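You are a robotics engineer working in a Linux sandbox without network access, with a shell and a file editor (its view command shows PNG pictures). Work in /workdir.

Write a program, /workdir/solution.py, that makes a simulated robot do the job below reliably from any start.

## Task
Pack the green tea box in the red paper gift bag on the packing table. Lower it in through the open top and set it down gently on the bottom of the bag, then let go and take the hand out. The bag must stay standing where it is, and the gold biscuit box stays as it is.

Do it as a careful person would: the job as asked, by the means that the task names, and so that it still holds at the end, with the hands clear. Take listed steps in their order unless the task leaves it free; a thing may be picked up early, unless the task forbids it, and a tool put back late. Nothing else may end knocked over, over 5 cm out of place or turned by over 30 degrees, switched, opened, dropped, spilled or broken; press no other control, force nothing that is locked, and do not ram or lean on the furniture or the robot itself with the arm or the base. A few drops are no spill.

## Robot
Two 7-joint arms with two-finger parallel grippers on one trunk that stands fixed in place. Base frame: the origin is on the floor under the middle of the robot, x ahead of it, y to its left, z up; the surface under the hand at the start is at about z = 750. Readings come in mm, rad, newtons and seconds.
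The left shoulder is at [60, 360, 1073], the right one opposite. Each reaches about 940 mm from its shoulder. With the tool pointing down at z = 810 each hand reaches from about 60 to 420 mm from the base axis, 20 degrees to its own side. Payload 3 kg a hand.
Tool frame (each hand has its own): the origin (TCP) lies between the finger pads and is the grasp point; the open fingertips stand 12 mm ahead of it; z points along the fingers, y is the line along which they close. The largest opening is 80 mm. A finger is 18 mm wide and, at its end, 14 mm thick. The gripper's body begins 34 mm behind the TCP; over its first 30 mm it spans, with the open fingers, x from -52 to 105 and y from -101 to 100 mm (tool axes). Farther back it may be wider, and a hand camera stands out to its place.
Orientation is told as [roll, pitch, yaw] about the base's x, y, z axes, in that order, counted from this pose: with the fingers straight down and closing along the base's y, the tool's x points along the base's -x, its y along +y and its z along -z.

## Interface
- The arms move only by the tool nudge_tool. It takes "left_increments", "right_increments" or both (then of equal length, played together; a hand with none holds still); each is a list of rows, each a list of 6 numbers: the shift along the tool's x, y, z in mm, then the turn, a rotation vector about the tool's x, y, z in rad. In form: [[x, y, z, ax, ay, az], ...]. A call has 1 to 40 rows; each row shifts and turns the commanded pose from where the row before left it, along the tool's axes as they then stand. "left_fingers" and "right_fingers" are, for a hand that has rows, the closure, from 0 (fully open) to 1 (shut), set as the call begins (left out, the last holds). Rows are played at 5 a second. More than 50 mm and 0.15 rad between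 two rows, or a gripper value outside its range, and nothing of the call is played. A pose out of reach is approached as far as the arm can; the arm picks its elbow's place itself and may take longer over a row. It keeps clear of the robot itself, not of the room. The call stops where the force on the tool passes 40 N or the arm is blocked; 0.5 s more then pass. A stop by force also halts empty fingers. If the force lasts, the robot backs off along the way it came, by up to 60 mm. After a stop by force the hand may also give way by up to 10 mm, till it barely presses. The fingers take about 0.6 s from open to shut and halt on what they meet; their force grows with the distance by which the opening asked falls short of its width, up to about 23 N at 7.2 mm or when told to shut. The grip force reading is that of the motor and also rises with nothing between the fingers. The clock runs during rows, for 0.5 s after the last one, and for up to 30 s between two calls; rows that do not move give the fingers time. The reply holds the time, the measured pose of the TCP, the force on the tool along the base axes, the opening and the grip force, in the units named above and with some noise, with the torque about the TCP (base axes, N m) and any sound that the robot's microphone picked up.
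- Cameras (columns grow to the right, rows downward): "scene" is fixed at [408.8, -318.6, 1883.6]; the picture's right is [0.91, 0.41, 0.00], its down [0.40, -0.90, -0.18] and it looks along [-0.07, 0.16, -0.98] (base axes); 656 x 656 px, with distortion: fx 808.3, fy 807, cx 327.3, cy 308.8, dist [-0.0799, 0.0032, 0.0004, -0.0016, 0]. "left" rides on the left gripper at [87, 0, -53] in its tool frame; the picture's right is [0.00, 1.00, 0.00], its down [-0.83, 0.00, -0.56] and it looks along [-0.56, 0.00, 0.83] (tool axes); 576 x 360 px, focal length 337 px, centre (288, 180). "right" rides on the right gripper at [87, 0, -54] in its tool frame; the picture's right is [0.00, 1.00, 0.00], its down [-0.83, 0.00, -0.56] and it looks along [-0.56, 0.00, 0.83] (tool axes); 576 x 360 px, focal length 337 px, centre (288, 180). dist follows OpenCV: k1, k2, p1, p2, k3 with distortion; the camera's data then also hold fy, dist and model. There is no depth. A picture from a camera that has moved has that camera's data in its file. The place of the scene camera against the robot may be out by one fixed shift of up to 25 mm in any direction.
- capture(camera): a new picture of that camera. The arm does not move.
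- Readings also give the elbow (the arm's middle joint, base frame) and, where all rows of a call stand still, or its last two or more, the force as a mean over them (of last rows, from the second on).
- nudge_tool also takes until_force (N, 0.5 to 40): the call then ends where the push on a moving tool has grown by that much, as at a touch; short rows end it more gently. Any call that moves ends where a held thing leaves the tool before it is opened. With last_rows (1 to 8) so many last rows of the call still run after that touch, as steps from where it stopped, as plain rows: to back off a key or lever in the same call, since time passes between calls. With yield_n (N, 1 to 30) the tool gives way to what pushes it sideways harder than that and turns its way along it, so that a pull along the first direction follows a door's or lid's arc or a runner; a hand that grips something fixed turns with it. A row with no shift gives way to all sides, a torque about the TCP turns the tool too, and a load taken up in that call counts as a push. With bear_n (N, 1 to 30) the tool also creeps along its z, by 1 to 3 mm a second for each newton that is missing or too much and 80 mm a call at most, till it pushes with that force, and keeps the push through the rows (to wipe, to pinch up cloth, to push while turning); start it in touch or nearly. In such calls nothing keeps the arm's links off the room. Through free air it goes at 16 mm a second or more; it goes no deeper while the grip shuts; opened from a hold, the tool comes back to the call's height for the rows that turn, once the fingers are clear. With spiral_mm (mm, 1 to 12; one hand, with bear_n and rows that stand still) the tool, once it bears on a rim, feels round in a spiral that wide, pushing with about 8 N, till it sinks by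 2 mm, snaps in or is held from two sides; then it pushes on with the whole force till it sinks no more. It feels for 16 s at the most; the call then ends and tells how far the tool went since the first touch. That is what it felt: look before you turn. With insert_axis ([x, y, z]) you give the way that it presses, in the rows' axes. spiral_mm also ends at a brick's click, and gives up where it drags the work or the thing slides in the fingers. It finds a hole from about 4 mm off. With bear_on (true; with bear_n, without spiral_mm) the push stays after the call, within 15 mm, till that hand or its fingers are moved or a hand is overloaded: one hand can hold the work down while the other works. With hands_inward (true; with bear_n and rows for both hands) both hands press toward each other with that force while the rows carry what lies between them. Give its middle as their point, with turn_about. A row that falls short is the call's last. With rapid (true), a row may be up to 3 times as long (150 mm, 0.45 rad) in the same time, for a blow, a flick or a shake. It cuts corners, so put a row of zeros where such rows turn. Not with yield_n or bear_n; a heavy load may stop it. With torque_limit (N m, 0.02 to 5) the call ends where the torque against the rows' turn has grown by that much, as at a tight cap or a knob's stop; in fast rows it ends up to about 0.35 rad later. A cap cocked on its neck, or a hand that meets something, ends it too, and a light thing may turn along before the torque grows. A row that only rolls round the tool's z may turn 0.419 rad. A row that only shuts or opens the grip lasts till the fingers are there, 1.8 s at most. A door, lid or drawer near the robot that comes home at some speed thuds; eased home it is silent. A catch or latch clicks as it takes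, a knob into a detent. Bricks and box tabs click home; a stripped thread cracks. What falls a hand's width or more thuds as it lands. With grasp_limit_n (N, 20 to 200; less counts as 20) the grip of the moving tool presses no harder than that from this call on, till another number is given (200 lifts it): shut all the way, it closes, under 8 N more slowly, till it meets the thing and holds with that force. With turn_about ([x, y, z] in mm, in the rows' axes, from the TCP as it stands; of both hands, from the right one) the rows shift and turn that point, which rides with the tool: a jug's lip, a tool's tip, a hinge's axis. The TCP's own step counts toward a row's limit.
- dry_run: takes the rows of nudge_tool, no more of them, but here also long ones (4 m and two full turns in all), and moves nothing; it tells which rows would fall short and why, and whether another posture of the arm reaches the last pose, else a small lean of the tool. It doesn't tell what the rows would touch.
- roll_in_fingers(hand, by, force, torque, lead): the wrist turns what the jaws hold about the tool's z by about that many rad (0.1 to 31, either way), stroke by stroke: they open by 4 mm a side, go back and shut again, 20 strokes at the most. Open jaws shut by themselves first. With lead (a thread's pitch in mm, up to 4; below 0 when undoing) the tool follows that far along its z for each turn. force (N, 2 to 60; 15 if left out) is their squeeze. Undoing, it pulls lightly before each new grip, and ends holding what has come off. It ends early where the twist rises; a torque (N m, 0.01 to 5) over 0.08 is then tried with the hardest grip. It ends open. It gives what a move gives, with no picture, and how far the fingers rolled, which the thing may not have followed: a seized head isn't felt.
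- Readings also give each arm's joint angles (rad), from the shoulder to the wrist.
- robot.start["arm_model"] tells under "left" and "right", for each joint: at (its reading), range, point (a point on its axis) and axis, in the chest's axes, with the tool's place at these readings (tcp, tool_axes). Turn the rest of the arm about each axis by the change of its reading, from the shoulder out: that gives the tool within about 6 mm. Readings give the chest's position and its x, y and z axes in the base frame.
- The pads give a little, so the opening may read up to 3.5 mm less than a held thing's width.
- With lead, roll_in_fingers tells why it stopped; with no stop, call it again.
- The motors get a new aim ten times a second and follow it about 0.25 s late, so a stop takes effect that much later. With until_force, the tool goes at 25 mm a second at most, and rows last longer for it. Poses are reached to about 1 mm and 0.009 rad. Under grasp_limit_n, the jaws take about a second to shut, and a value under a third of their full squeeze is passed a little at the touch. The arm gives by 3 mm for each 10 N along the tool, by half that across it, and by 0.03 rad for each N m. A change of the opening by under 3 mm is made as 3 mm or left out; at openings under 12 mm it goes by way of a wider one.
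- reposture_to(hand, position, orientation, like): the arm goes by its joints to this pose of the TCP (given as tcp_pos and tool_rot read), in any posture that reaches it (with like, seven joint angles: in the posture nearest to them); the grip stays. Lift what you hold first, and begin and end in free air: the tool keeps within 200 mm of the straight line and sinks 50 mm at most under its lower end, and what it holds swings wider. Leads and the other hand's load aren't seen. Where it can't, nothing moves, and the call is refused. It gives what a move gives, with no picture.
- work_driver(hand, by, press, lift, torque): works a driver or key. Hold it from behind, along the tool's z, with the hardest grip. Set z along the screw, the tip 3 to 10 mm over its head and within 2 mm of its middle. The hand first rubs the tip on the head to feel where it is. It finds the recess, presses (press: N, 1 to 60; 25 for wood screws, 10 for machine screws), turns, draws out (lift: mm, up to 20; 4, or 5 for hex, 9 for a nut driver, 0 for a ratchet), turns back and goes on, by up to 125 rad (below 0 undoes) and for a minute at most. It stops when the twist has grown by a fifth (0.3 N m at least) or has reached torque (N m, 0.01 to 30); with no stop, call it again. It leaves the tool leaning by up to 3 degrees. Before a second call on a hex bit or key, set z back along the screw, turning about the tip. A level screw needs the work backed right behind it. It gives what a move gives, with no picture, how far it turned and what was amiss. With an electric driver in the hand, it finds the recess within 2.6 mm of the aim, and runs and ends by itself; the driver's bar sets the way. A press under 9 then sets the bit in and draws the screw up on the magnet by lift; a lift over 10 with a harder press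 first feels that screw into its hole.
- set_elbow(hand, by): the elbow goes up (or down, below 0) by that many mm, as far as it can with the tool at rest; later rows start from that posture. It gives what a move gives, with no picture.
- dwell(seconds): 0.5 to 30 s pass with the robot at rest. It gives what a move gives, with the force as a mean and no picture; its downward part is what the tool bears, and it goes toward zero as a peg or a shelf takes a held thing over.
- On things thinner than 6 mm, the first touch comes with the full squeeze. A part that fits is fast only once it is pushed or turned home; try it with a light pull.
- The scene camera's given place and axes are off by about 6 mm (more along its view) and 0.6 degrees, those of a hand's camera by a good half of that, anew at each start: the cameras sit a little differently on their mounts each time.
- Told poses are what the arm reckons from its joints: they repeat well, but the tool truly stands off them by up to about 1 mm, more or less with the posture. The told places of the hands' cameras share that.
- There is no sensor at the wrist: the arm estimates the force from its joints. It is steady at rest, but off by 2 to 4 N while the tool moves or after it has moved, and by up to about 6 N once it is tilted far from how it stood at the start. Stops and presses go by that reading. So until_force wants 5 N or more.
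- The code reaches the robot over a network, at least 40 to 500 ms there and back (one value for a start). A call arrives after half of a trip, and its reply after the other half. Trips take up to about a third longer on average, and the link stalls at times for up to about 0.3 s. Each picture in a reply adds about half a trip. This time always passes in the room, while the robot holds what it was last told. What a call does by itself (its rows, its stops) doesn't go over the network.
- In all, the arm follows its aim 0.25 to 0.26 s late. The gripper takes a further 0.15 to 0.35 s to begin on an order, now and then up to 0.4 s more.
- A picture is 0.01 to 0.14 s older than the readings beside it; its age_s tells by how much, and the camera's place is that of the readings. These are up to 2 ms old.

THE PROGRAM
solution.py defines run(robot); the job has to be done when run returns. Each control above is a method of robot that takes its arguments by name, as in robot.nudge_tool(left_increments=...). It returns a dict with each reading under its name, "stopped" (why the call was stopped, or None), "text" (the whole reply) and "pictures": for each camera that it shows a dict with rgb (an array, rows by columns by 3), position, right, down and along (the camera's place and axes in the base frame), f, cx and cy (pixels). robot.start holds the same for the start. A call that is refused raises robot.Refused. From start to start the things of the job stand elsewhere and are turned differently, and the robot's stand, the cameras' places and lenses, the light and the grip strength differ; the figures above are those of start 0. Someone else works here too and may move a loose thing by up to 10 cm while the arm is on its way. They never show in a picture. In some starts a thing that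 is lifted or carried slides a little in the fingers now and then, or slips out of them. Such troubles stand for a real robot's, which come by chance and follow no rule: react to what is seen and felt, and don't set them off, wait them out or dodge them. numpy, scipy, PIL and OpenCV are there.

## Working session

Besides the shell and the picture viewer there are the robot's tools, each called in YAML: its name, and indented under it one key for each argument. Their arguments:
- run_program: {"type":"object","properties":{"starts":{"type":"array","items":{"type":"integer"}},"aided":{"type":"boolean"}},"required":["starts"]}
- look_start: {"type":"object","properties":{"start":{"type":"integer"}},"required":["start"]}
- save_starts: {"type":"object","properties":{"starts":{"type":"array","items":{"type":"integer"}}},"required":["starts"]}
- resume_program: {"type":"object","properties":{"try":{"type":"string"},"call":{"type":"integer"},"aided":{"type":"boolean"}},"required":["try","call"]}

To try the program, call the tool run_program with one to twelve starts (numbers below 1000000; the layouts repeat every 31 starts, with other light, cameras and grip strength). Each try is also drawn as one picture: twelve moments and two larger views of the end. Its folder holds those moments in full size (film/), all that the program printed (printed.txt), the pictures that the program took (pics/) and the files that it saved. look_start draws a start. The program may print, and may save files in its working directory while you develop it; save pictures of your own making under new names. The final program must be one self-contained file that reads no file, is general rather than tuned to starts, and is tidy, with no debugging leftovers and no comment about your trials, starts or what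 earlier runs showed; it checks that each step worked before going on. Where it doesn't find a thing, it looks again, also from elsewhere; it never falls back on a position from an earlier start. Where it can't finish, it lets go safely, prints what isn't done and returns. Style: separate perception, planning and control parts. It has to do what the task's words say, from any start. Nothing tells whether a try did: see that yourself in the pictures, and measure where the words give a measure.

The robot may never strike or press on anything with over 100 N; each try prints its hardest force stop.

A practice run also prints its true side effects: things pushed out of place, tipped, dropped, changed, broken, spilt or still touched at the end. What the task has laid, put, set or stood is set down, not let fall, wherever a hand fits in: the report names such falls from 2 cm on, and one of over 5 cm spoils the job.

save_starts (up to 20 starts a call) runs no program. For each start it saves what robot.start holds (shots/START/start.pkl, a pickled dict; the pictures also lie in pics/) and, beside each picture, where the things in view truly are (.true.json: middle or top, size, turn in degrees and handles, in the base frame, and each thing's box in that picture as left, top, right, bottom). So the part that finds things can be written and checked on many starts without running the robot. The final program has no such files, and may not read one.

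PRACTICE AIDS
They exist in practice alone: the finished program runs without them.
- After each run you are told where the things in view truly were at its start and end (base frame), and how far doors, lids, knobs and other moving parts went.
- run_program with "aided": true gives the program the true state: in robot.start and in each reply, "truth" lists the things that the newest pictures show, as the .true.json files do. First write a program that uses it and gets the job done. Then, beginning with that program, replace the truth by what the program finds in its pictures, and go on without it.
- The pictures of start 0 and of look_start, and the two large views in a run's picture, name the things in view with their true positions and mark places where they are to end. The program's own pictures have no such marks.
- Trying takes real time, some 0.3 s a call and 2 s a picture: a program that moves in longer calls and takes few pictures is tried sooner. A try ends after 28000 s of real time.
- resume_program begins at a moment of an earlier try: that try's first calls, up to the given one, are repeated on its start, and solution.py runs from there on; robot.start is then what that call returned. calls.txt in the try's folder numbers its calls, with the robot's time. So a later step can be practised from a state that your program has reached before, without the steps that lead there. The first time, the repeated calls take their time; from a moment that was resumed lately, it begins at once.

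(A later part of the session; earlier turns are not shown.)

```bash
cd /workdir; cat src/0_head.py src/1_perception.py
```

```text
"""Pack the green tea box in the red paper gift bag.

The hand with its camera is as wide as the bag's mouth, and the bag is deeper than the hand is long.
So the box is gripped near one upper corner with the hand leaning towards its camera: the lean keeps
the forearm above the rim and lets the hand enter one side after the other. It goes in beside the
cord handle, which hangs into the middle of the bag.

Lengths are in mm, angles in rad, places in the base frame. The parts: shapes, perception, planning,
control, and the job itself.
"""
from copy import copy
from dataclasses import dataclass, replace
from functools import cached_property
from itertools import islice, product

import cv2
import numpy as np
from scipy.ndimage import map_coordinates
from scipy.optimize import least_squares
from scipy.spatial.distance import cdist
from scipy.spatial.transform import Rotation

# ======================================================================================================
# Shapes
# ======================================================================================================

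HANDS = ("left", "right")
UP = np.array([0.0, 0.0, 1.0])
TABLE_Z = 750.0
RIM_Z = TABLE_Z + 296.0     # where the pale lining meets the red edge
BAG_SIZE = (368.0, 166.0, 305.0)

# Length, width and height of a box as it stands upright, lies on its narrow side or lies flat.
UPRIGHT, ON_SIDE, FLAT = (90.0, 45.0, 130.0), (130.0, 45.0, 90.0), (130.0, 90.0, 45.0)

# The rim from above, anticlockwise: x along the bag, y away from the robot. The ends are folded in.
HALF_RIM = np.array([[0, -73], [75, -70], [150, -68], [182, -69.5], [171.5, -35], [161, 0], [171.5, 35],
                     [182, 68.5], [150, 69.5], [75, 76], [0, 80.5]])
RIM_OUTLINE = np.vstack([HALF_RIM, HALF_RIM[-2:0:-1] * [-1, 1]])


def direction(angle):
    return np.array([np.cos(angle), np.sin(angle), 0.0])


def yaw_matrix(angle):
    return np.column_stack([direction(angle), direction(angle + np.pi / 2), UP])


def turn_matrix(vector):
    return cv2.Rodrigues(np.asarray(vector, float))[0]


def turn_vector(matrix):
    return Rotation.from_matrix(matrix).as_rotvec()


def azimuth(vector):
    return float(np.arctan2(vector[1], vector[0]))


def wrap(angle, period=2 * np.pi):
    return (angle + period / 2) % period - period / 2


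def at_height(point, z):
    return np.array([point[0], point[1], z], float)


def flat_distance(a, b):
    return float(np.hypot(a[0] - b[0], a[1] - b[1]))


@dataclass(frozen=True, eq=False)
class Frame:
    """A measured tool pose; the columns of axes are the tool's x, y and z."""
    point: np.ndarray
    axes: np.ndarray


@dataclass(frozen=True, eq=False)
class Pose:
    """A tool pose, told by how it differs from one with the fingers straight down.

    heading is the azimuth of the side that carries the camera; lean tilts the wrist to that side, and
    roll tilts it to the right of that.
    """
    point: np.ndarray
    heading: float
    lean: float
    roll: float = 0.0

    @property
    def axes(self):
        return yaw_matrix(self.heading) @ turn_matrix([0, self.lean, 0]) @ turn_matrix([np.pi + self.roll, 0, 0])

    @staticmethod
    def of(frame):
        heading, lean, roll = Rotation.from_matrix(frame.axes).as_euler("ZYX")
        return Pose(frame.point, heading, lean, wrap(roll - np.pi))

    def shifted(self, shift):
        return replace(self, point=self.point + shift)

    def raised_to(self, z):
        return replace(self, point=at_height(self.point, z))

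    def backed(self, distance):
        return self.shifted(-distance * self.axes[:, 2])

    def towards(self, goal, share, swing):
        """That share of the way to the goal, on which the heading turns by swing in all."""
        return Pose(self.point + share * (goal.point - self.point), self.heading + share * swing,
                    self.lean + share * (goal.lean - self.lean), self.roll + share * (goal.roll - self.roll))

    def steps_to(self, goal, shift, turn):
        """Even steps to the goal, none longer than shift and turn; the heading takes the short way."""
        swing = wrap(goal.heading - self.heading)
        angle = np.linalg.norm([swing, goal.lean - self.lean, goal.roll - self.roll])
        count = max(1, int(np.ceil(max(np.linalg.norm(goal.point - self.point) / shift, angle / turn))))
        return [self.towards(goal, share, swing) for share in np.arange(1, count + 1) / count]


@dataclass(frozen=True, eq=False)
class Block:
    """A cuboid; the columns of axes run along its length, width and height."""
    centre: np.ndarray
    axes: np.ndarray
    size: tuple

    SIGNS = np.array(list(product((-0.5, 0.5), repeat=3)))

    @staticmethod
    def resting(place, yaw, size):
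        return Block(at_height(place, TABLE_Z + size[2] / 2), yaw_matrix(yaw), size)

    @property
    def yaw(self):
        return azimuth(self.axes[:, 0])

    @property
    def corners(self):
        return self.centre + (self.SIGNS * self.size) @ self.axes.T

    def distance(self, points):
        """Signed distance of points from the surface."""
        beyond = np.abs((points - self.centre) @ self.axes) - np.array(self.size) / 2
        return np.linalg.norm(np.maximum(beyond, 0), axis=-1) + np.minimum(beyond.max(axis=-1), 0)

    def seen_from(self, tool):
        """The same cuboid in the frame of a tool."""
        return Block((self.centre - tool.point) @ tool.axes, tool.axes.T @ self.axes, self.size)

    def carried_by(self, tool):
        """The inverse of seen_from."""
        return Block(tool.point + tool.axes @ self.centre, tool.axes @ self.axes, self.size)


@dataclass(frozen=True, eq=False)
class Bag:
    """The standing bag: the middle of its rim and the direction of its length."""
    centre: np.ndarray
    yaw: float

    def point(self, along, across, height):
        return at_height(self.centre, TABLE_Z) + yaw_matrix(self.yaw) @ [along, across, height]

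    @property
    def rim(self):
        return self.centre + RIM_OUTLINE @ yaw_matrix(self.yaw)[:, :2].T

    @property
    def rim_points(self):
        return np.linspace(self.rim, np.roll(self.rim, -1, axis=0), 8, endpoint=False).reshape(-1, 3)

    @property
    def block(self):
        return Block.resting(self.centre, self.yaw, BAG_SIZE)


def displacement(thing, other, radius):
    """How far the ends of a box or bag of that half length lie from those of the other."""
    return flat_distance(thing.centre, other.centre) + radius * abs(wrap(thing.yaw - other.yaw, np.pi))


# ======================================================================================================
# Perception
# ======================================================================================================

MOUNT_SPREAD = np.array([2.0, 2.0, 4.0, 0.002, 0.002, 0.004])   # how far a camera may sit off its told place
FINGER_LINE = 0.22        # a hand camera sees its own fingers below this many focal lengths under the centre
GLOSS_SINE = 0.7          # a printed face shows the box's colour for sure only at a steeper angle than this
PAD_OUTLINE = np.array([[10, 0, 7.8], [10, 8.5, 7.8], [10, 8.5, -7], [10, 7.5, -7], [1, 7.5, -7]])
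PAD_EDGES = ((0, 1), (1, 2), (3, 4))
WORKSPACE = ((100.0, 1200.0), (-1050.0, 1050.0))


class View:
    """One picture with its camera, and maps of the colours that matter."""

    def __init__(self, picture, on_hand, mount):
        self.origin = np.array(picture["position"], float)
        self.axes = Rotation.from_matrix(np.column_stack([picture[k] for k in ("right", "down", "along")])).as_matrix()
        self.mount = mount
        self.lens = np.array([[picture["f"], 0, picture["cx"]],
                              [0, picture.get("fy", picture["f"]), picture["cy"]], [0, 0, 1]], float)
        self.distortion = np.array(picture.get("dist", np.zeros(5)), float)
        self.height, self.width = picture["rgb"].shape[:2]
        self.free_rows = min(self.height, int(picture["cy"] + FINGER_LINE * picture["f"])) if on_hand else self.height

        light = np.log(cv2.GaussianBlur(picture["rgb"].astype(np.float32), (0, 0), 0.7) + 4)
        self.brightness = light[..., 1]
        self.redness, self.blueness = light[..., 0] - light[..., 1], light[..., 2] - light[..., 1]
        wood = (np.abs(self.redness - 0.2) < 0.12) & (np.abs(self.blueness + 0.55) < 0.25)
        self.wood_blueness = float(np.median(self.blueness[wood])) if wood.sum() > 500 else -0.55
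        self.magenta = self.redness + 0.5 * self.blueness
        self.green = np.clip(np.minimum(-self.magenta - 0.2, -self.redness + 0.05) / 0.4, 0, 1)
        self.gold = (np.clip((self.wood_blueness - self.blueness - 0.12) / 0.36, 0, 1)
                     * np.clip((0.65 - self.redness) / 0.2, 0, 1) * np.clip((self.redness + 0.05) / 0.15, 0, 1))
        self.red = (self.redness > 0.5) & (self.magenta > 0.2)
        self.paper = (self.blueness > -0.42) & (np.abs(self.redness - 0.03) < 0.15)
        self.warmth = np.clip(self.redness - 0.3 * self.blueness, 0, 0.9)

    def mounted(self, mount):
        view = copy(self)
        view.mount = mount
        return view

    def frame(self, mount=None):
        """The camera's origin and axes, corrected for how it sits on its mount."""
        mount = self.mount if mount is None else mount
        return self.origin + self.axes @ mount[:3], self.axes @ turn_matrix(mount[3:])

    def project(self, points, mount=None):
        """Pixels of points; far outside the picture for what is behind or beside the camera."""
        origin, axes = self.frame(mount)
        local = (points - origin) @ axes
        x, y = np.clip(local[:, :2] / np.maximum(local[:, 2:], 1.0), -50, 50).T
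        k1, k2, p1, p2, k3 = self.distortion
        r = np.minimum(x * x + y * y, 1.0)
        scale = 1 + r * (k1 + r * (k2 + r * k3))
        near = r < 1.0
        u = x * scale + near * (2 * p1 * x * y + p2 * (r + 2 * x * x))
        v = y * scale + near * (2 * p2 * x * y + p1 * (r + 2 * y * y))
        return np.column_stack([u, v]) * np.diag(self.lens)[:2] + self.lens[:2, 2] - 0.5

    def on_level(self, pixels, z):
        """Where the rays of the pixels meet the level z."""
        origin, axes = self.frame()
        flat = cv2.undistortPoints(np.reshape(pixels, (-1, 1, 2)) + 0.5, self.lens, self.distortion)[:, 0]
        rays = np.column_stack([flat, np.ones(len(flat))]) @ axes.T
        return origin + rays * ((z - origin[2]) / np.minimum(rays[:, 2:], -1e-3))

    def shows(self, pixels, margin=0.0, rows=None):
        limit = np.array([self.width, rows or self.free_rows]) - 1 - margin
        return np.all((pixels >= margin) & (pixels <= limit), axis=-1)

    @staticmethod
    def sample(image, pixels):
        return map_coordinates(np.asarray(image, np.float32), [pixels[..., 1], pixels[..., 0]], order=1, mode="nearest")


def in_workspace(point):
    return all(low < value < high for value, (low, high) in zip(point, WORKSPACE))


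def level_grid(cell, z, border=0.0):
    """Points all over the workspace at that height, by x and y."""
    xs, ys = (np.arange(low - border, high + border, cell) for low, high in WORKSPACE)
    return np.stack(np.meshgrid(xs, ys, [z], indexing="ij"), axis=-1)[:, :, 0]


# ---- Fitting outlines to edges -----------------------------------------------------------------------

@dataclass
class Outline:
    """Samples on the edges of a model, each a weighted mean of the model's vertices."""
    weights: np.ndarray
    pixels: np.ndarray
    normals: np.ndarray

    @staticmethod
    def of(view, vertices, edges, count):
        """Sample each edge (from, to, a point on its inner side) count(from, to) times; the normals point outward."""
        weights, tangents, insides = [np.zeros((0, len(vertices)))], [np.zeros((0, 3))], [np.zeros((0, 3))]
        for a, b, inside in edges:
            share = np.linspace(0, 1, 2 * count(a, b) + 1)[1::2]
            rows = np.zeros((len(share), len(vertices)))
            rows[:, a], rows[:, b] = 1 - share, share
            weights.append(rows)
            tangents.append(np.tile(vertices[b] - vertices[a], (len(share), 1)))
            insides.append(np.tile(inside, (len(share), 1)))
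        weights, tangents, insides = np.vstack(weights), np.vstack(tangents), np.vstack(insides)
        points = weights @ vertices
        pixels = view.project(points)
        normals = (view.project(points + 0.01 * tangents) - pixels)[:, ::-1] * [1, -1]
        normals /= np.linalg.norm(normals, axis=1, keepdims=True) + 1e-9
        inward = view.project(points + 0.01 * (insides - points)) - pixels
        normals *= -np.sign(np.sum(normals * inward, axis=1, keepdims=True))
        return Outline(weights, pixels, normals)

    def select(self, keep):
        return Outline(self.weights[keep], self.pixels[keep], self.normals[keep])

    def snapped(self, image, reach, least_step):
        """The samples moved along their normals to where the image rises most; those without an edge go."""
        offsets = np.arange(-reach - 2, reach + 2.1, 0.5)
        line = self.pixels[:, None] + offsets[:, None] * self.normals[:, None]
        beside = self.normals[:, None, ::-1] * [1, -1]
        profile = sum(View.sample(image, line + k * beside) for k in (-1, 0, 1)) / 3
        step, offsets = profile[:, 6:] - profile[:, :-6], offsets[3:-3]
        best = np.argmax((step * (1 - 0.3 * np.abs(offsets) / reach))[:, 1:-1], axis=1) + 1
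        before, peak, after = (step[np.arange(len(best)), best + k] for k in (-1, 0, 1))
        refined = offsets[best] + np.clip(0.25 * (after - before) / np.maximum(2 * peak - before - after, 1e-6), -0.5, 0.5)
        return Outline(self.weights, self.pixels + refined[:, None] * self.normals, self.normals).select(peak > least_step)

    def misfit(self, view, vertices, mount=None):
        return np.sum((view.project(self.weights @ vertices, mount) - self.pixels) * self.normals, axis=1)


def robust(misfit, scale):
    """Residuals whose squares grow only slowly beyond scale."""
    return np.sign(misfit) * scale * np.sqrt(np.log1p((misfit / scale) ** 2))


def solve(residuals, start, spread):
    """Least squares for a correction that is expected to stay within spread of zero."""
    scaled = least_squares(lambda x: np.concatenate([residuals(x * spread), x]), start / spread, method="lm", max_nfev=400)
    return scaled.x * spread


# ---- The hand camera's place on its mount ------------------------------------------------------------

def fit_mount(view, tool, opening):
    """The correction to a hand camera's told place that puts the black finger pads where it sees them, or None."""
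    pad = PAD_OUTLINE + [0, opening / 2, 0]
    pads = [tool.point + (pad * [1, side, 1]) @ tool.axes.T for side in (1, -1)]
    vertices = np.vstack(pads)
    edges = [(len(pad) * k + a, len(pad) * k + b, pads[k].mean(axis=0)) for k in (0, 1) for a, b in PAD_EDGES]
    outline = Outline.of(view, vertices, edges, lambda a, b: 12)

    def contrast(mount):
        pixels = view.project(outline.weights @ vertices, mount)
        outside, inside = (view.sample(view.brightness, pixels + k * outline.normals) for k in (4, -4))
        return np.clip(outside - inside, -0.7, 0.7).sum()

    across, along = np.arange(-7.5, 8, 1.5), np.arange(-12, 13, 3)
    mount = max((np.array([*shift, 0, 0, 0]) for shift in product(across, across, along)), key=contrast)
    for reach in (6, 4, 3):
        outline = Outline.of(view.mounted(mount), vertices, edges, lambda a, b: 12)
        found = outline.select(view.shows(outline.pixels, 3, view.height)).snapped(view.brightness, reach, 0.2)
        mount = solve(lambda x: robust(found.misfit(view, vertices, x), reach / 4), mount, MOUNT_SPREAD)
    return mount if np.sum(np.abs(found.misfit(view, vertices, mount)) < 1.0) > 36 else None


# ---- Boxes -------------------------------------------------------------------------------------------

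def faces_shown(view, block):
    """By corner and axis, whether that face is in sight, and whether it shows the box's colour for sure."""
    eye, size = (view.frame()[0] - block.centre) @ block.axes, np.array(block.size)
    ahead = 2 * Block.SIGNS * eye - size / 2
    return ahead > 0, ahead > (size == size.min()) * GLOSS_SINE * np.linalg.norm(eye)


def silhouette(view, block):
    """The edges of a box that bound its colour in the picture."""
    (in_sight, coloured), corners, edges = faces_shown(view, block), block.corners, []
    for a, (axis, step) in product(range(8), enumerate((4, 2, 1))):
        faces = [other for other in range(3) if other != axis and in_sight[a, other]]
        if not a & step and len(faces) == 1 and coloured[a, faces[0]]:
            edges.append((a, a + step, corners[coloured[:, faces[0]]].mean(axis=0)))
    pixels = view.project(corners)
    return Outline.of(view, corners, edges, lambda a, b: int(np.clip(np.linalg.norm(pixels[a] - pixels[b]) / 3, 1, 120)))


def fit_block(view, colour, make_block, spread, reaches, rows=None):
    """Fit make_block(x) to the border of a colour; gives the block and how many samples were (matched, in view)."""
    x = np.zeros(len(spread))
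    for reach in reaches:
        outline = silhouette(view, make_block(x))
        outline = outline.select(view.shows(outline.pixels, 3, rows))
        edges = outline.snapped(-colour, reach, 0.25)
        if len(edges.pixels) < 10:
            return make_block(x), 0, len(outline.pixels)
        x = solve(lambda y: robust(edges.misfit(view, make_block(y).corners), reach / 3), x, np.array(spread))
    block = make_block(x)
    return block, int(np.sum(np.abs(edges.misfit(view, block.corners)) < reaches[-1] / 2)), len(outline.pixels)


def drawn(view, block, faces):
    """The mask of where the picture would show those faces, each given as a choice of corners."""
    mask = np.zeros((view.height, view.width), np.uint8)
    corners = np.round(view.project(block.corners) * 8).astype(np.int32)
    for face in faces:
        if face.any():
            cv2.fillConvexPoly(mask, cv2.convexHull(corners[face]), 1, shift=3)
    return mask[:view.free_rows] > 0


def overlap(view, block, blob):
    """How well a box and a patch of its colour cover each other, from 0 to 1."""
    coloured, whole = drawn(view, block, faces_shown(view, block)[1].T), drawn(view, block, [np.ones(8, bool)])
    blob = blob[:view.free_rows]
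    return np.sum(whole & blob) / max(np.sum(coloured | blob), 1)


def colour_blobs(view, colour):
    """The patches of a colour that could be a box within reach, as (mask, middle pixel), the largest first."""
    mask = cv2.morphologyEx((colour > 0.5).astype(np.uint8), cv2.MORPH_OPEN, np.ones((3, 3)))
    mask = cv2.morphologyEx(mask, cv2.MORPH_CLOSE, np.ones((5, 5)))
    mask[view.free_rows:] = 0
    count, labels, stats, middles = cv2.connectedComponentsWithStats(mask)
    blobs = []
    for i in sorted(range(1, count), key=lambda i: -stats[i, cv2.CC_STAT_AREA]):
        place = view.on_level(middles[i], TABLE_Z + 70)[0]
        area = stats[i, cv2.CC_STAT_AREA] * (np.linalg.norm(place - view.origin) / view.lens[0, 0]) ** 2
        if in_workspace(place) and 1200 < area < 60000:
            blobs.append((labels == i, middles[i]))
    return blobs[:4]


@dataclass
class Sighting:
    block: Block
    match: float      # 0 to 1: how well the cuboid explains the picture
    whole: bool       # all of it lies in the picture


def sight_box(view, colour, sizes):
    """The best explanation of a colour in the picture by a box resting on the table, or None."""
    sightings = []
    for (blob, middle), size in product(colour_blobs(view, colour), sizes):
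        places = view.on_level(np.array([middle, middle]), TABLE_Z + size[2] * np.array([[0.6], [0.9]]))
        guesses = [Block.resting(place, yaw, size) for place in places for yaw in np.arange(0, np.pi, np.pi / 18)]
        for guess in sorted(guesses, key=lambda block: -overlap(view, block, blob))[:2]:
            sighting = refit_box(view, colour, guess)
            sighting.match = (sighting.match + overlap(view, sighting.block, blob)) / 2
            sightings.append(sighting)
    return max(sightings, key=lambda s: s.match, default=None)


def best_box(sightings, least_match):
    """The box of the best sighting that is good enough, or None; one that is cut off counts for less."""
    good = [sighting for sighting in sightings if sighting and sighting.match > least_match]
    return max(good, key=lambda sighting: sighting.match + 0.3 * sighting.whole).block if good else None


def refit_box(view, colour, guess, reaches=(10, 6, 3)):
    """Fit the place and turn of a resting box, starting from a guess."""
    def moved(x):
        return Block.resting(guess.centre[:2] + x[:2], guess.yaw + x[2], guess.size)

    block, matched, in_view = fit_block(view, colour, moved, (20.0, 20.0, 0.3), reaches)
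    return Sighting(block, matched / max(in_view, 30), bool(view.shows(view.project(block.corners), 2).all()))


def sight_held_box(view, tool, expected):
    """The box between the fingers, in the tool's frame, or None; it can only slide and swing in their plane."""
    def moved(x):
        swing = turn_matrix([0, x[3], 0])
        return Block(swing @ expected.centre + x[:3], swing @ expected.axes, expected.size).carried_by(tool)

    block, matched, in_view = fit_block(view, view.green, moved, (10.0, 3.0, 10.0, 0.2), (90, 60, 40, 20, 10, 6), view.height)
    return block.seen_from(tool) if matched > max(0.5 * in_view, 30) else None


# ---- The bag -----------------------------------------------------------------------------------------

def guess_bag(view):
    """Search the level of the rim for a red line round a pale inside; gives (score, bag)."""
    cell, half = 6.0, 36
    grid = level_grid(cell, RIM_Z, 200.0)
    pixels = view.project(grid.reshape(-1, 3))
    seen = view.shows(pixels)

    ridge = cv2.morphologyEx(view.redness, cv2.MORPH_TOPHAT, np.ones((7, 7))) > 0.15
    red = (view.red | (ridge & (view.redness > 0.28))).astype(np.uint8)
    border = cv2.dilate(red, np.ones((7, 7))) & cv2.dilate(view.paper.astype(np.uint8), np.ones((9, 9)))
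    line, inside = ((view.sample(image, pixels) * seen).reshape(grid.shape[:2]).astype(np.float32)
                    for image in (border, view.paper - 0.7 - view.red))
    line = cv2.GaussianBlur(cv2.dilate(line, np.ones((2, 2)), anchor=(0, 0)), (0, 0), 0.8)

    best = (-np.inf, None)
    for yaw in np.arange(0, np.pi, np.pi / 45):
        corners = np.round((RIM_OUTLINE @ yaw_matrix(yaw)[:2, :2].T / cell + half)[:, ::-1]).astype(np.int32)
        ring, area = np.zeros((2, 2 * half + 1, 2 * half + 1), np.float32)
        cv2.polylines(ring, [corners], True, 1)
        cv2.fillPoly(area, [corners], 1)
        score = cv2.filter2D(line, -1, ring / ring.sum()) + 0.6 * cv2.filter2D(inside, -1, area / area.sum())
        if score.max() > best[0]:
            centre = grid[np.unravel_index(np.argmax(score), score.shape)]
            best = (float(score.max()), Bag(centre, yaw if direction(yaw + np.pi / 2) @ centre > 0 else yaw - np.pi))
    return best


@dataclass
class RimFit:
    bag: Bag
    match: float      # the share of the rim in view that was found where the fit has it
    length: float     # how much of the rim was found there
    ends: float       # how much of that lies on the folded ends, which fix the place along the bag


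def fit_rim(view, guess, reaches=(14, 9, 5, 3), spacing=5.0):
    """Fit the bag's place to the line where its lining ends, starting from a guess."""
    def moved(x):
        return Bag(guess.centre + [x[0], x[1], 0], guess.yaw + x[2])

    hidden = cv2.dilate((view.green > 0.5).astype(np.uint8), np.ones((9, 9)))
    x = np.zeros(3)
    for reach in reaches:
        rim = moved(x).rim
        edges = [(i, (i + 1) % len(rim), rim.mean(axis=0)) for i in range(len(rim))]
        outline = Outline.of(view, rim, edges, lambda a, b: round(np.linalg.norm(rim[a] - rim[b]) / spacing))
        outline = outline.select(view.shows(outline.pixels, 4) & (view.sample(hidden, outline.pixels) < 0.5))
        found = outline.snapped(view.warmth, reach, 0.1)
        if len(found.pixels) < 10:
            return RimFit(guess, 0.0, 0.0, 0.0)
        x = solve(lambda y: robust(found.misfit(view, moved(y).rim), reach / 3), x, np.array([30.0, 30.0, 0.2]))
    good = np.abs(found.misfit(view, moved(x).rim)) < 2.5
    on_ends = found.weights @ (np.abs(RIM_OUTLINE[:, 1]) < 60) > 0
    return RimFit(moved(x), good.sum() / len(outline.pixels), spacing * good.sum(), spacing * np.sum(good & on_ends))


# ---- The table ---------------------------------------------------------------------------------------

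def plain_wood(view):
    """The mask of where a picture shows the table's wood, smooth and of the same hue as round about."""
    wood = (view.redness > 0.05) & (view.redness < 0.45) & (np.abs(view.blueness - view.wood_blueness) < 0.3)
    smooth = cv2.morphologyEx(view.brightness, cv2.MORPH_GRADIENT, np.ones((3, 3))) < 0.3
    hue = np.clip(128 + 400 * cv2.GaussianBlur(view.magenta, (0, 0), 2), 0, 255).astype(np.uint8)
    other_wood = cv2.morphologyEx(cv2.subtract(hue, cv2.medianBlur(hue, 71)), cv2.MORPH_OPEN, np.ones((9, 9))) > 18
    return cv2.erode((wood & smooth & ~other_wood).astype(np.uint8), np.ones((3, 3)))


class Clutter:
    """Whatever may lie round the tea box where no picture shows plain wood, taken to be as tall as small things get."""
    CELL, TOP = 5.0, TABLE_Z + 85.0

    def __init__(self, views, tea):
        grid = level_grid(self.CELL, TABLE_Z)
        points = grid.reshape(-1, 3)
        bare = tea.distance(points) < 20.0
        for view in views:
            pixels = view.project(points)
            bare |= view.shows(pixels) & (view.sample(plain_wood(view), pixels) > 0.5)
        bare = cv2.morphologyEx(bare.reshape(grid.shape[:2]).astype(np.uint8), cv2.MORPH_CLOSE, np.ones((3, 3)))
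        patches = cv2.connectedComponents(cv2.morphologyEx(bare, cv2.MORPH_OPEN, np.ones((5, 5))), connectivity=4)[1]
        table = patches == patches.flat[np.argmin(tea.distance(points + UP))]
        self.corner, self.room = grid[0, 0, :2], self.CELL * cv2.distanceTransform(table.astype(np.uint8), cv2.DIST_L2, 5)

    def distance(self, points):
        room = map_coordinates(self.room, (points[:, :2] - self.corner).T / self.CELL, order=1)
        return np.hypot(room, np.maximum(points[:, 2] - self.TOP, 0))
```

```bash
cd /workdir; sed -n 1,300p src/2_planning.py
```

```text
# ======================================================================================================
# Planning
# ======================================================================================================

FULL_OPENING = 80.0
CAMERA_IN_TOOL = np.array([87.0, 0.0, -54.0])
CAMERA_SLANT = np.radians(34.2)     # between the hand camera's view and the fingers
LOOK_AHEAD = np.radians(8.5)        # the middle of the picture's free part lies this far above its centre
TRAVEL_Z = RIM_Z + 45.0             # the lowest point of hand and load stays above this on the way
FLOORS = (TABLE_Z + 20.0, TABLE_Z + 150.0, TRAVEL_Z)    # a load goes no higher than it has to
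STAND_OFF = 85.0                    # from where a grasp is checked, along the fingers
RELEASE_OPENING = 56.0
AMPLE = 12.0                        # the room left to things that are not to be touched
MARGINS = ((AMPLE, 6.0), (1.0,), (-8.0,))               # less will do where things stand too close for more

PACKING_LEAN = np.radians(22.0)
PACKING_OFFSET, PACKING_DEPTH = 28.0, 9.0     # the grip's place: behind the box's middle, below its top
ENTRY_ALONG = 56.0                            # the hand passes between the cord handle and the bag's end

# The way in: the TCP's place across the bag, its height, and how much of an eased lean may still be left.
# The box enters in the middle, the hand steps back to let the camera in, then forward for its rear housing.
ENTRY = ((-28, 460, 1.0), (-28, 310, 0.2), (-51, 292, 0), (-51, 268, 0), (-39, 248, 0), (-39, 225, 0), (-43, 180, 0))

# Tipping a flat box up: one fingertip hooks behind it while the other presses on its top. Each row holds the
# box's turn, the hook's shift outward and upward from its circle round the front edge, and the hand's roll.
HOOK = np.array([0.0, -40.0, 12.0])
HOOK_BEARING, HOOK_RADIUS, PIVOT_AHEAD = np.radians(19.8), 95.7, 50.0
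TIPPING = ((0, -13, 5, -9), (0, 0, 5, -9), (0, 0, -8.5, -9), (0, 0, -8.5, -9), (12, 0, -8.5, 3), (24, 0, -8, 15),
           (36, 0, -5, 27), (48, 0, -1, 35), (60, 0, 0, 36), (72, 0, 2, 36), (86, 0, 6, 36))
DRAG_PRESS = 7.0                    # the arm gives by this much when the fingertips bear with about 20 N

# Spheres (x, y, z, radius) in the tool's frame: palm, rear housing, camera and flange; one finger; the wrist.
HAND_SPHERES = np.array([*([0, y, z, 26] for y in (-76, -38, 0, 38, 76) for z in (-61, -88)),
                         [-40, 0, -65, 23], [92.5, 0, -68, 18.5], [55, 0, -85, 12], [0, 70, -133, 27], [0, -70, -133, 27],
                         [0, 0, -140, 46], [0, 0, -190, 50], [0, 0, -240, 50]], float)
FINGER_SPHERES = np.array([*([x, 7, z, 7] for x in (-3, 3) for z in (4, -7)), [0, 11, -19, 10], [0, 15, -31, 11]], float)
BOX_EDGES = np.array([p for p in product(np.linspace(-0.5, 0.5, 5), repeat=3) if np.sum(np.abs(p) == 0.5) > 1])


@dataclass
class Scene:
    bag: Bag = None
    tea: Block = None
    gold: Block = None
    clutter: Clutter = None

    @property
    def bystanders(self):
        """What no part of the robot may touch while it handles the tea box."""
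        return [thing for thing in (self.bag and self.bag.block, self.gold, self.clutter) if thing]

    @property
    def everything(self):
        return self.bystanders + [self.tea] * bool(self.tea)


def as_spheres(points):
    return np.column_stack([points, np.zeros(len(points))])


def edge_spheres(box):
    return as_spheres(box.centre + (BOX_EDGES * box.size) @ box.axes.T)


def hand_spheres(pose, opening):
    finger = FINGER_SPHERES + [0, opening / 2, 0, 0]
    spheres = np.vstack([HAND_SPHERES, finger, finger * [1, -1, 1, 1]])
    return np.column_stack([pose.point + spheres[:, :3] @ pose.axes.T, spheres[:, 3]])


def lowest(spheres):
    return np.min(spheres[:, 2] - spheres[:, 3])


def gap_to(spheres, obstacles):
    return min((np.min(obstacle.distance(spheres[:, :3]) - spheres[:, 3]) for obstacle in obstacles), default=np.inf)


def gap_between(spheres, others):
    return np.min(cdist(spheres[:, :3], others[:, :3]) - spheres[:, 3:] - others[:, 3])


def first_of(plans):
    return next(filter(None, plans), None)


# ---- One arm -----------------------------------------------------------------------------------------

class Chain:
    """The kinematics of one arm."""

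    def __init__(self, hand, model, chest, joints, tool):
        self.hand, self.tool = hand, Frame(np.zeros(3), np.eye(3))
        self.outward = 1.0 if hand == "left" else -1.0
        self.rest = np.array(model["at"], float)
        self.points = chest.point + np.array(model["point"]) @ chest.axes.T
        self.axes = np.array(model["axis"]) @ chest.axes.T
        self.axes /= np.linalg.norm(self.axes, axis=1, keepdims=True)
        self.low, self.high = (np.array(model["range"]) + [0.15, -0.15]).T
        self.middle = (self.low + self.high) / 2
        self.low[[3, 5]] = 0.62, 0.2        # a straight elbow or wrist can't follow a line
        moved = self.forward(joints)[2]
        self.tool = Frame((tool.point - moved.point) @ moved.axes, moved.axes.T @ tool.axes)

    @property
    def shoulder(self):
        return self.points[0]

    def forward(self, joints):
        """The points and axes of the joints, and the tool's frame."""
        turned, shift, points, axes = np.eye(3), np.zeros(3), [], []
        for point, axis, angle in zip(self.points, self.axes, joints - self.rest):
            points.append(turned @ point + shift)
            axes.append(turned @ axis)
            turn = turn_matrix(axes[-1] * angle)
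            turned, shift = turn @ turned, turn @ (shift - points[-1]) + points[-1]
        return np.array(points), np.array(axes), Frame(turned @ self.tool.point + shift, turned @ self.tool.axes)

    def track(self, joints, pose, length=500.0):
        """The nearest joints that give the pose, or None."""
        for _ in range(10):
            points, axes, tool = self.forward(joints)
            error = np.concatenate([(pose.point - tool.point) / length, cv2.Rodrigues(pose.axes @ tool.axes.T)[0][:, 0]])
            if np.linalg.norm(error) < 2e-3:
                return joints
            jacobian = np.hstack([np.cross(axes, tool.point - points) / length, axes]).T
            joints = joints + jacobian.T @ np.linalg.solve(jacobian @ jacobian.T + 1e-4 * np.eye(6), error)
        return None

    def link_spheres(self, joints):
        points, axes, _ = self.forward(joints)
        wrist, bulge = points[5], -78 * self.outward * axes[5]
        along_forearm = np.linspace(points[3], wrist, 5)[:-1] + np.outer([0, 0.2, 0.6, 0.9], bulge)
        centres = np.vstack([np.linspace(points[0], points[2], 4), along_forearm, wrist, wrist + bulge / 2, wrist + bulge])
        return np.column_stack([centres, [70] * 4 + [70, 60, 45, 42] + [52] * 3])


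@dataclass(frozen=True, eq=False)
class Stance:
    """An arm's state: where it is, how far its fingers are open and what they hold, in the tool's frame."""
    chain: Chain
    pose: Pose
    joints: np.ndarray
    opening: float = FULL_OPENING
    load: Block = None

    def tool_spheres(self, pose):
        """Hand and load, were the hand in that pose."""
        hand = hand_spheres(pose, self.opening)
        return np.vstack([hand, edge_spheres(self.load.carried_by(pose))]) if self.load else hand

    @cached_property
    def spheres(self):
        return np.vstack([self.tool_spheres(self.pose), self.chain.link_spheres(self.joints)])

    def above(self, pose, floor=TRAVEL_Z):
        """That pose, raised as far as hand and load need to be above the floor."""
        return pose.shifted(max(floor - lowest(self.tool_spheres(pose)), 0) * UP)


@dataclass
class Motion:
    start: Stance
    waypoints: list
    stances: list     # close together along the way

    @property
    def hand(self):
        return self.start.chain.hand

    @property
    def end(self):
        return self.stances[-1]

    @property
    def spheres(self):
        return np.vstack([stance.spheres for stance in self.stances])

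    def keeps_clear(self, obstacles, margin):
        """Whether it stays that far from each obstacle, or draws away from one that it begins nearer to."""
        for obstacle in obstacles:
            at_start = gap_to(self.start.spheres, [obstacle]) - 1.0
            for stance in self.stances:
                gone = flat_distance(stance.pose.point, self.start.pose.point)
                if gap_to(stance.spheres, [obstacle]) < min(margin, at_start + 0.1 * gone):
                    return False
        return lowest(self.spheres) > TABLE_Z - 10.0


def follow(stance, waypoints):
    """The motion along the waypoints, or None if the arm can't make it."""
    low, high = np.minimum(stance.chain.low, stance.joints - 0.02), np.maximum(stance.chain.high, stance.joints + 0.02)
    stances = [stance]
    for waypoint in waypoints:
        for pose in stances[-1].pose.steps_to(waypoint, 25.0 if stance.load else 50.0, 0.25):
            joints = stance.chain.track(stances[-1].joints, pose)
            if joints is None or np.any((joints < low) | (joints > high)):
                return None
            stances.append(replace(stance, pose=pose, joints=joints))
    return Motion(stance, list(waypoints), stances[1:])


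def repostured(stance, swivel):
    """The same pose, reached from the arm's plainest posture with the upper arm turned by swivel; or None."""
    chain = stance.chain
    joints = np.array([azimuth(stance.pose.point - chain.shoulder) - swivel, 0.0, swivel, 1.6, 0.0, 1.5, chain.middle[6]])
    motion = follow(replace(stance, pose=Pose.of(chain.forward(joints)[2]), joints=joints), [stance.pose])
    return motion and motion.end


# ---- Free motions ------------------------------------------------------------------------------------

def plan_travel(stance, goal, obstacles, margin=AMPLE, floor=TRAVEL_Z):
    """Up to the floor, over and down to the goal, turning whichever way round the wrist allows."""
    start, end = stance.above(stance.pose, floor), stance.above(goal, floor)
    short = wrap(end.heading - start.heading)
    inward = at_height(stance.chain.shoulder - (start.point + end.point) / 2, 0)
    swings = [short] + [short - np.copysign(2 * np.pi, short)] * (floor >= TRAVEL_Z)
    for detour, swing in product((0.0, 0.2, -0.3), swings):
        over = [start.towards(end, share, swing).shifted(np.sin(np.pi * share) * detour * inward) for share in np.linspace(0, 1, 7)]
        motion = follow(stance, [stance.above(pose, floor) for pose in over] + [goal])
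        if motion and motion.keeps_clear(obstacles, margin):
            return motion
    return None


def can_leave(stance, way):
    """Whether the arm can go that way and then straight up."""
    return bool(follow(stance, way + [stance.above(way[-1])]))


def plan_lift(stance, obstacles):
    """Take hand and load up over the bag's height, drifting away from whatever stands close."""
    def drifting(drift):
        clear = stance.pose.shifted(drift + 60 * UP)
        return [clear, stance.above(clear)]

    def crowding(drift):
        way = [stance.pose] + drifting(drift)
        gaps = [gap_to(stance.tool_spheres(pose), obstacles) for a, b in zip(way, way[1:]) for pose in a.steps_to(b, 25.0, 1.0)]
        return np.sum(np.maximum(25.0 - np.array(gaps), 0) ** 2) + np.linalg.norm(drift)

    drifts = [np.zeros(3)] + [25.0 * direction(stance.pose.heading + k * np.pi / 4) for k in range(8)]
    return first_of(follow(stance, drifting(drift)) for drift in sorted(drifts, key=crowding)[:3])


def look_pose(target, heading, distance, slant):
    """The pose whose camera sees the target from that distance, and that far from straight above on its own side."""
    pose = Pose(target + distance * (np.cos(slant) * UP + np.sin(slant) * direction(heading)),
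                heading, slant - CAMERA_SLANT + LOOK_AHEAD)
    return pose.shifted(-pose.axes @ CAMERA_IN_TOOL)


def plan_look(stances, target, headings, distance, obstacles):
    """A motion to see the target from as nearly above as an arm can; earlier stances are preferred."""
    for slants, stance in product(((0, -12, 12), (-24, 24, -36, 36)), stances):
        near_first = sorted(headings, key=lambda heading: abs(wrap(heading - stance.pose.heading)))
        for slant, heading in product(np.radians(slants), near_first):
            motion = plan_travel(stance, stance.above(look_pose(target, heading, distance, slant), TRAVEL_Z + 30), obstacles)
            if motion:
                return motion
    return None


def plan_giving_way(idle, busy, swept, obstacles, margin=50.0):
    """The shortest motion that takes the idle arm out of the space that the busy one is going to sweep."""
    shoulder = idle.chain.shoulder
    bearing = azimuth(idle.pose.point - shoulder)
    swings = idle.chain.outward * np.radians(np.arange(0, 130, 10))
    poses = [Pose(at_height(shoulder, RIM_Z + 280) + radius * direction(bearing + swing), idle.pose.heading + swing, 0.0)
             for swing, radius in product(swings, (330.0, 400.0, 470.0))]
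    for pose in sorted(poses, key=lambda pose: np.linalg.norm(pose.point - idle.pose.point)):
        if gap_between(idle.tool_spheres(pose), swept) < margin + 30:
            continue
        motion = plan_travel(idle, pose, obstacles)
        if (motion and gap_between(motion.end.spheres, swept) > margin
                and gap_between(motion.spheres, busy.spheres) > min(margin, gap_between(idle.spheres, busy.spheres)) - 10):
            return motion
    return None


# ---- Picking up and putting down ---------------------------------------------------------------------

@dataclass(frozen=True, eq=False)
class Grip:
    """How the fingers take a resting box across its width."""
    heading: float      # about the box's length, one way or the other
    lean: float
    offset: float       # of the TCP from the box's middle, away from the camera
    depth: float        # of the TCP below the box's top
    opening: float

    def on(self, box):
        heading = self.heading + wrap(box.yaw - self.heading, np.pi)
        top = box.centre + box.size[2] / 2 * UP
        return Pose(top - self.offset * direction(heading) - self.depth * UP, heading, self.lean)


@dataclass
class Pick:
```

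```bash
cd /workdir; sed -n 301,570p src/2_planning.py
```

```text
    grip: Grip
    approach: Motion
    descent: Motion
    loaded: Stance


def hand_sweep(pose, opening):
    """The space that the open hand needs between a pose and its stand-off."""
    return np.vstack([hand_spheres(pose.backed(back), opening) for back in np.linspace(0, STAND_OFF, 7)])


def hand_fits(grip, scene, margin):
    spheres = hand_sweep(grip.on(scene.tea), grip.opening)
    return gap_to(spheres, scene.bystanders) > margin and gap_to(spheres, [scene.tea]) > 2.0


def plan_pick(stance, grip, scene, margin):
    if not hand_fits(grip, scene, margin):
        return None
    pose = grip.on(scene.tea)
    approach = plan_travel(replace(stance, opening=grip.opening), pose.backed(STAND_OFF), scene.everything, margin)
    descent = approach and follow(approach.end, [pose])
    if not descent or not descent.keeps_clear(scene.bystanders, margin):
        return None
    return Pick(grip, approach, descent, replace(descent.end, opening=scene.tea.size[1], load=scene.tea.seen_from(pose)))


def resting_pose(pose, load):
    """That pose at the height at which the load touches the table."""
    return pose.shifted((TABLE_Z - load.carried_by(pose).corners[:, 2].min()) * UP)


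def level_lean(pose, load):
    """The lean nearest to the pose's at which the load stands level."""
    height_axis = load.carried_by(pose).axes[:, 2]
    return pose.lean - wrap(np.arctan2(height_axis @ direction(pose.heading), height_axis[2]), np.pi / 2)


def as_resting(box):
    """A level box with its sides named as it rests."""
    upward = int(np.argmax(np.abs(box.axes[2])))
    length, width = sorted(set(range(3)) - {upward}, key=lambda axis: -box.size[axis])
    return Block.resting(box.centre, azimuth(box.axes[:, length]), tuple(box.size[axis] for axis in (length, width, upward)))


def has_room_to_put(pose, load, obstacles, margin):
    resting = resting_pose(pose, load)
    return gap_to(np.vstack([hand_sweep(resting, RELEASE_OPENING), edge_spheres(load.carried_by(resting))]), obstacles) > margin


def plan_put(stance, pose, obstacles, margin, floor):
    """Carry the load to just above where it rests with the hand in that pose."""
    if not has_room_to_put(pose, stance.load, obstacles, margin):
        return None
    resting = resting_pose(pose, stance.load)
    motion = plan_travel(stance, resting.shifted(15 * UP), obstacles, margin, floor)
    return motion if motion and can_leave(replace(motion.end, load=None), [resting, resting.backed(STAND_OFF)]) else None


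# ---- Into the bag ------------------------------------------------------------------------------------

@dataclass(frozen=True, eq=False)
class Entry:
    """One of the ways into the bag."""
    side: int           # towards which end
    twist: float        # turns the camera towards the bag's middle
    ease: float         # less lean above the bag, where the arm reaches less far

    def waypoints(self, bag, lean=PACKING_LEAN):
        heading = bag.yaw + np.pi / 2 + self.side * self.twist
        return [Pose(bag.point(self.side * ENTRY_ALONG, across - 60 * np.sin(self.ease * share), height),
                     heading, lean - self.ease * share) for across, height, share in ENTRY]


@dataclass
class Packing:
    entry: Entry
    carry: Motion
    descent: Motion
    rim_gap: float      # between wrist and rim when the box stands on the bottom


def plan_packing(stance, scene):
    """Carry the held box over the bag and lower it to the bottom, by the plainest way that leaves the wrist room."""
    rim, packings = as_spheres(scene.bag.rim_points + 4 * UP), []
    for ease, twist in product(np.radians([0, 10, 20]), np.radians([5, 13])):
        for entry in (Entry(side, twist, ease) for side in (1, -1)):
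            waypoints = entry.waypoints(scene.bag)
            carry = plan_travel(stance, waypoints[0], scene.bystanders)
            descent = carry and follow(carry.end, waypoints[1:] + [resting_pose(waypoints[-1], stance.load)])
            if descent:
                packings.append(Packing(entry, carry, descent, gap_between(stance.chain.link_spheres(descent.end.joints), rim)))
        if any(packing.rim_gap > -4.0 for packing in packings):
            break
    return max((packing for packing in packings if packing.rim_gap > -10.0), key=lambda packing: packing.rim_gap, default=None)


def packing_grips(box):
    return [Grip(box.yaw + flip, PACKING_LEAN, PACKING_OFFSET, PACKING_DEPTH, opening)
            for opening, flip in product((70.0, 54.0), (0.0, np.pi))]


def packing_hands(stances, scene):
    """The hands that could lower the box into the bag from one of these stances."""
    box = Block.resting(np.zeros(2), 0.0, UPRIGHT)
    load = box.seen_from(packing_grips(box)[0].on(box))
    return [hand for hand in HANDS if any(plan_packing(replace(stance, opening=UPRIGHT[1], load=load), scene)
                                          for stance in stances if stance.chain.hand == hand)]


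# ---- The next step -----------------------------------------------------------------------------------

@dataclass
class Pack:
    """Take the upright box into the bag."""
    pick: Pick
    lift: Motion


@dataclass
class Move:
    """Take the box and put it down with the hand in that pose."""
    pick: Pick
    pose: Pose


@dataclass
class Push:
    """Work on the flat box, which is too wide to grip, with the fingertips."""
    approach: Motion
    stroke: Motion


def shifting_grips(box):
    """Grips for taking the box elsewhere as it is, the plainest first, each with the lean at which it is let go."""
    holds = sorted(product((0, -20, 20, -35, 35, -50), (0, 18, -18, 35, -35)), key=lambda hold: abs(hold[0]) + abs(hold[1]))
    return [(Grip(box.yaw + flip, np.radians(lean), offset, depth, opening), np.radians(lean))
            for (opening, depth), (lean, offset), flip in product(((70.0, 14.0), (54.0, 9.0)), holds, (0.0, np.pi))]


def standing_grips(box):
    """Grips near one end of a box on its side, each with the lean at which the box then stands upright."""
    return [(Grip(box.yaw + flip, np.radians(lean), -np.sign(lean) * 45.0, 22.0, opening), np.radians(lean - np.sign(lean) * 90))
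            for opening, lean, flip in product((70.0, 56.0), (-45, -55, -35, 35), (0.0, np.pi))]


def tipping_way(box, outward, side):
    pivot = at_height(box.centre, TABLE_Z) + PIVOT_AHEAD * direction(outward)
    way = []
    for turn, ahead, higher, roll in TIPPING:
        bearing = HOOK_BEARING + np.radians(turn)
        hook = pivot + (ahead - HOOK_RADIUS * np.cos(bearing)) * direction(outward) + (higher + HOOK_RADIUS * np.sin(bearing)) * UP
        pose = Pose(hook, outward + side * np.pi / 2, 0.0, side * np.radians(roll))
        way.append(pose.shifted(-pose.axes @ (HOOK * [1, side, 1])))
    return way


class StepPlanner:
    """Finds the step that takes the tea box on: from flat to its side, from there upright, from there into the bag.

    Where there is no room or no reach for that, the box is first shifted to a place that has both.
    """

    def __init__(self, stances, packers):
        self.stances, self.packing_stances = stances, [stance for stance in stances if stance.chain.hand in packers]

    def next_step(self, scene):
        advance, shift = {UPRIGHT: (self.packing, self.shifting), ON_SIDE: (self.standing_up, self.shifting),
                          FLAT: (self.tipping, self.dragging)}[scene.tea.size]
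        return first_of(plan(scene, margin) for margins in MARGINS for plan in (advance, shift) for margin in margins)

    def is_ready(self, scene):
        """Whether the box could be taken on from there with room to spare."""
        if scene.tea.size == ON_SIDE:
            return any(self.picks(standing_grips(scene.tea), scene, AMPLE + 5))
        return bool((self.packing if scene.tea.size == UPRIGHT else self.tipping)(scene, AMPLE + 5))

    def free_places(self, scene, size):
        """Places on the bare table for a box of that size within easy reach of a packing arm; near and roomy ones first."""
        places = level_grid(30.0, TABLE_Z).reshape(-1, 3)
        reach = cdist(places[:, :2], [stance.chain.shoulder[:2] for stance in self.packing_stances])
        room = np.min([thing.distance(places) for thing in scene.bystanders], axis=0) - np.hypot(*size[:2]) / 2
        cost = np.linalg.norm(places - scene.tea.centre, axis=1) + 3 * np.maximum(60.0 - room, 0)
        usable = np.any((reach > 330) & (reach < 690), axis=1) & (room > 5.0)
        return places[usable][np.argsort(cost[usable])][:60]

    def packing(self, scene, margin):
        for stance in self.packing_stances:
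            grips = sorted(packing_grips(scene.tea), key=lambda grip: (-grip.opening, abs(wrap(grip.heading - stance.pose.heading))))
            for grip in grips:
                pick = plan_pick(stance, grip, scene, margin)
                lift = pick and plan_lift(pick.loaded, scene.bystanders)
                if lift and plan_packing(lift.end, scene):
                    return Pack(pick, lift)
        return None

    def picks(self, grips, scene, margin):
        """The first few picks from each stance with those grips, each with its lean for letting go."""
        for stance in self.stances:
            picks = ((plan_pick(stance, grip, scene, margin), lean) for grip, lean in grips)
            yield from islice((pair for pair in picks if pair[0]), 2)

    def endings(self, loaded, lean, scene):
        """Poses at which the held box can be let go, each with the scene that it leaves."""
        size = as_resting(loaded.load.carried_by(replace(loaded.pose, lean=lean))).size
        next_grips = {UPRIGHT: packing_grips, ON_SIDE: lambda box: [grip for grip, _ in standing_grips(box)]}[size]
        for place, swing in product(self.free_places(scene, size), np.radians([0, 45, -45, 90, -90])):
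            pose = Pose(np.zeros(3), loaded.pose.heading + swing, lean)
            pose = pose.shifted(place - at_height(loaded.load.carried_by(pose).centre, 0))
            after = replace(scene, tea=Block.resting(place, pose.heading, size))
            if (has_room_to_put(pose, loaded.load, scene.bystanders, AMPLE)
                    and any(hand_fits(grip, after, AMPLE + 5) for grip in next_grips(after.tea))):
                yield pose, after

    def moving(self, grips, scene, margin):
        for pick, lean in self.picks(grips, scene, margin):
            endings = list(islice(self.endings(pick.loaded, lean, scene), 30))
            for floor, (pose, after) in product(FLOORS, endings):
                if plan_put(pick.loaded, pose, scene.bystanders, AMPLE, floor) and self.is_ready(after):
                    return Move(pick, pose)
        return None

    def shifting(self, scene, margin):
        return self.moving(shifting_grips(scene.tea), scene, margin)

    def standing_up(self, scene, margin):
        return self.moving(standing_grips(scene.tea), scene, margin)

    def pushing(self, way, opening, scene, margin):
        if gap_to(np.vstack([hand_spheres(pose, opening) for pose in way]), scene.bystanders) < margin:
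            return None
        for stance in self.stances:
            approach = plan_travel(replace(stance, opening=opening), way[0].shifted(STAND_OFF * UP), scene.everything, margin)
            stroke = approach and follow(approach.end, way + [way[-1].shifted(STAND_OFF * UP)])
            if stroke and stroke.keeps_clear(scene.bystanders, margin) and can_leave(stroke.end, [stroke.end.pose]):
                return Push(approach, stroke)
        return None

    def tipping(self, scene, margin):
        def room_to_land(outward):
            landed = Block.resting(scene.tea.centre + (PIVOT_AHEAD + 30) * direction(outward), scene.tea.yaw, ON_SIDE)
            return gap_to(edge_spheres(landed), scene.bystanders)

        outwards = sorted(scene.tea.yaw + np.array([0.5, -0.5]) * np.pi, key=room_to_land, reverse=True)
        return first_of(self.pushing(tipping_way(scene.tea, outward, side), FULL_OPENING, scene, margin)
                        for outward, side in product(outwards, (1, -1)) if room_to_land(outward) > max(margin, 0))

    def dragging(self, scene, margin):
        box = scene.tea
        needed = min(margin, gap_to(edge_spheres(box), scene.bystanders) - 1.0)
        for place in self.free_places(scene, FLAT):
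            path = [Block.resting(point, box.yaw, FLAT) for point in np.linspace(box.centre, place, 12)]
            if (gap_to(np.vstack([edge_spheres(block) for block in path]), scene.bystanders) < needed
                    or not self.is_ready(replace(scene, tea=path[-1]))):
                continue
            for heading in box.yaw + np.pi / 2 * np.arange(4):
                touching = Pose(at_height(box.centre, TABLE_Z + FLAT[2] + HOOK[2]), heading, 0.0)
                pressing = touching.shifted(-DRAG_PRESS * UP)
                way = [touching.shifted(5 * UP), pressing, pressing.shifted(path[-1].centre - box.centre)]
                push = self.pushing(way, RELEASE_OPENING, scene, margin)
                if push:
                    return push
        return None
```

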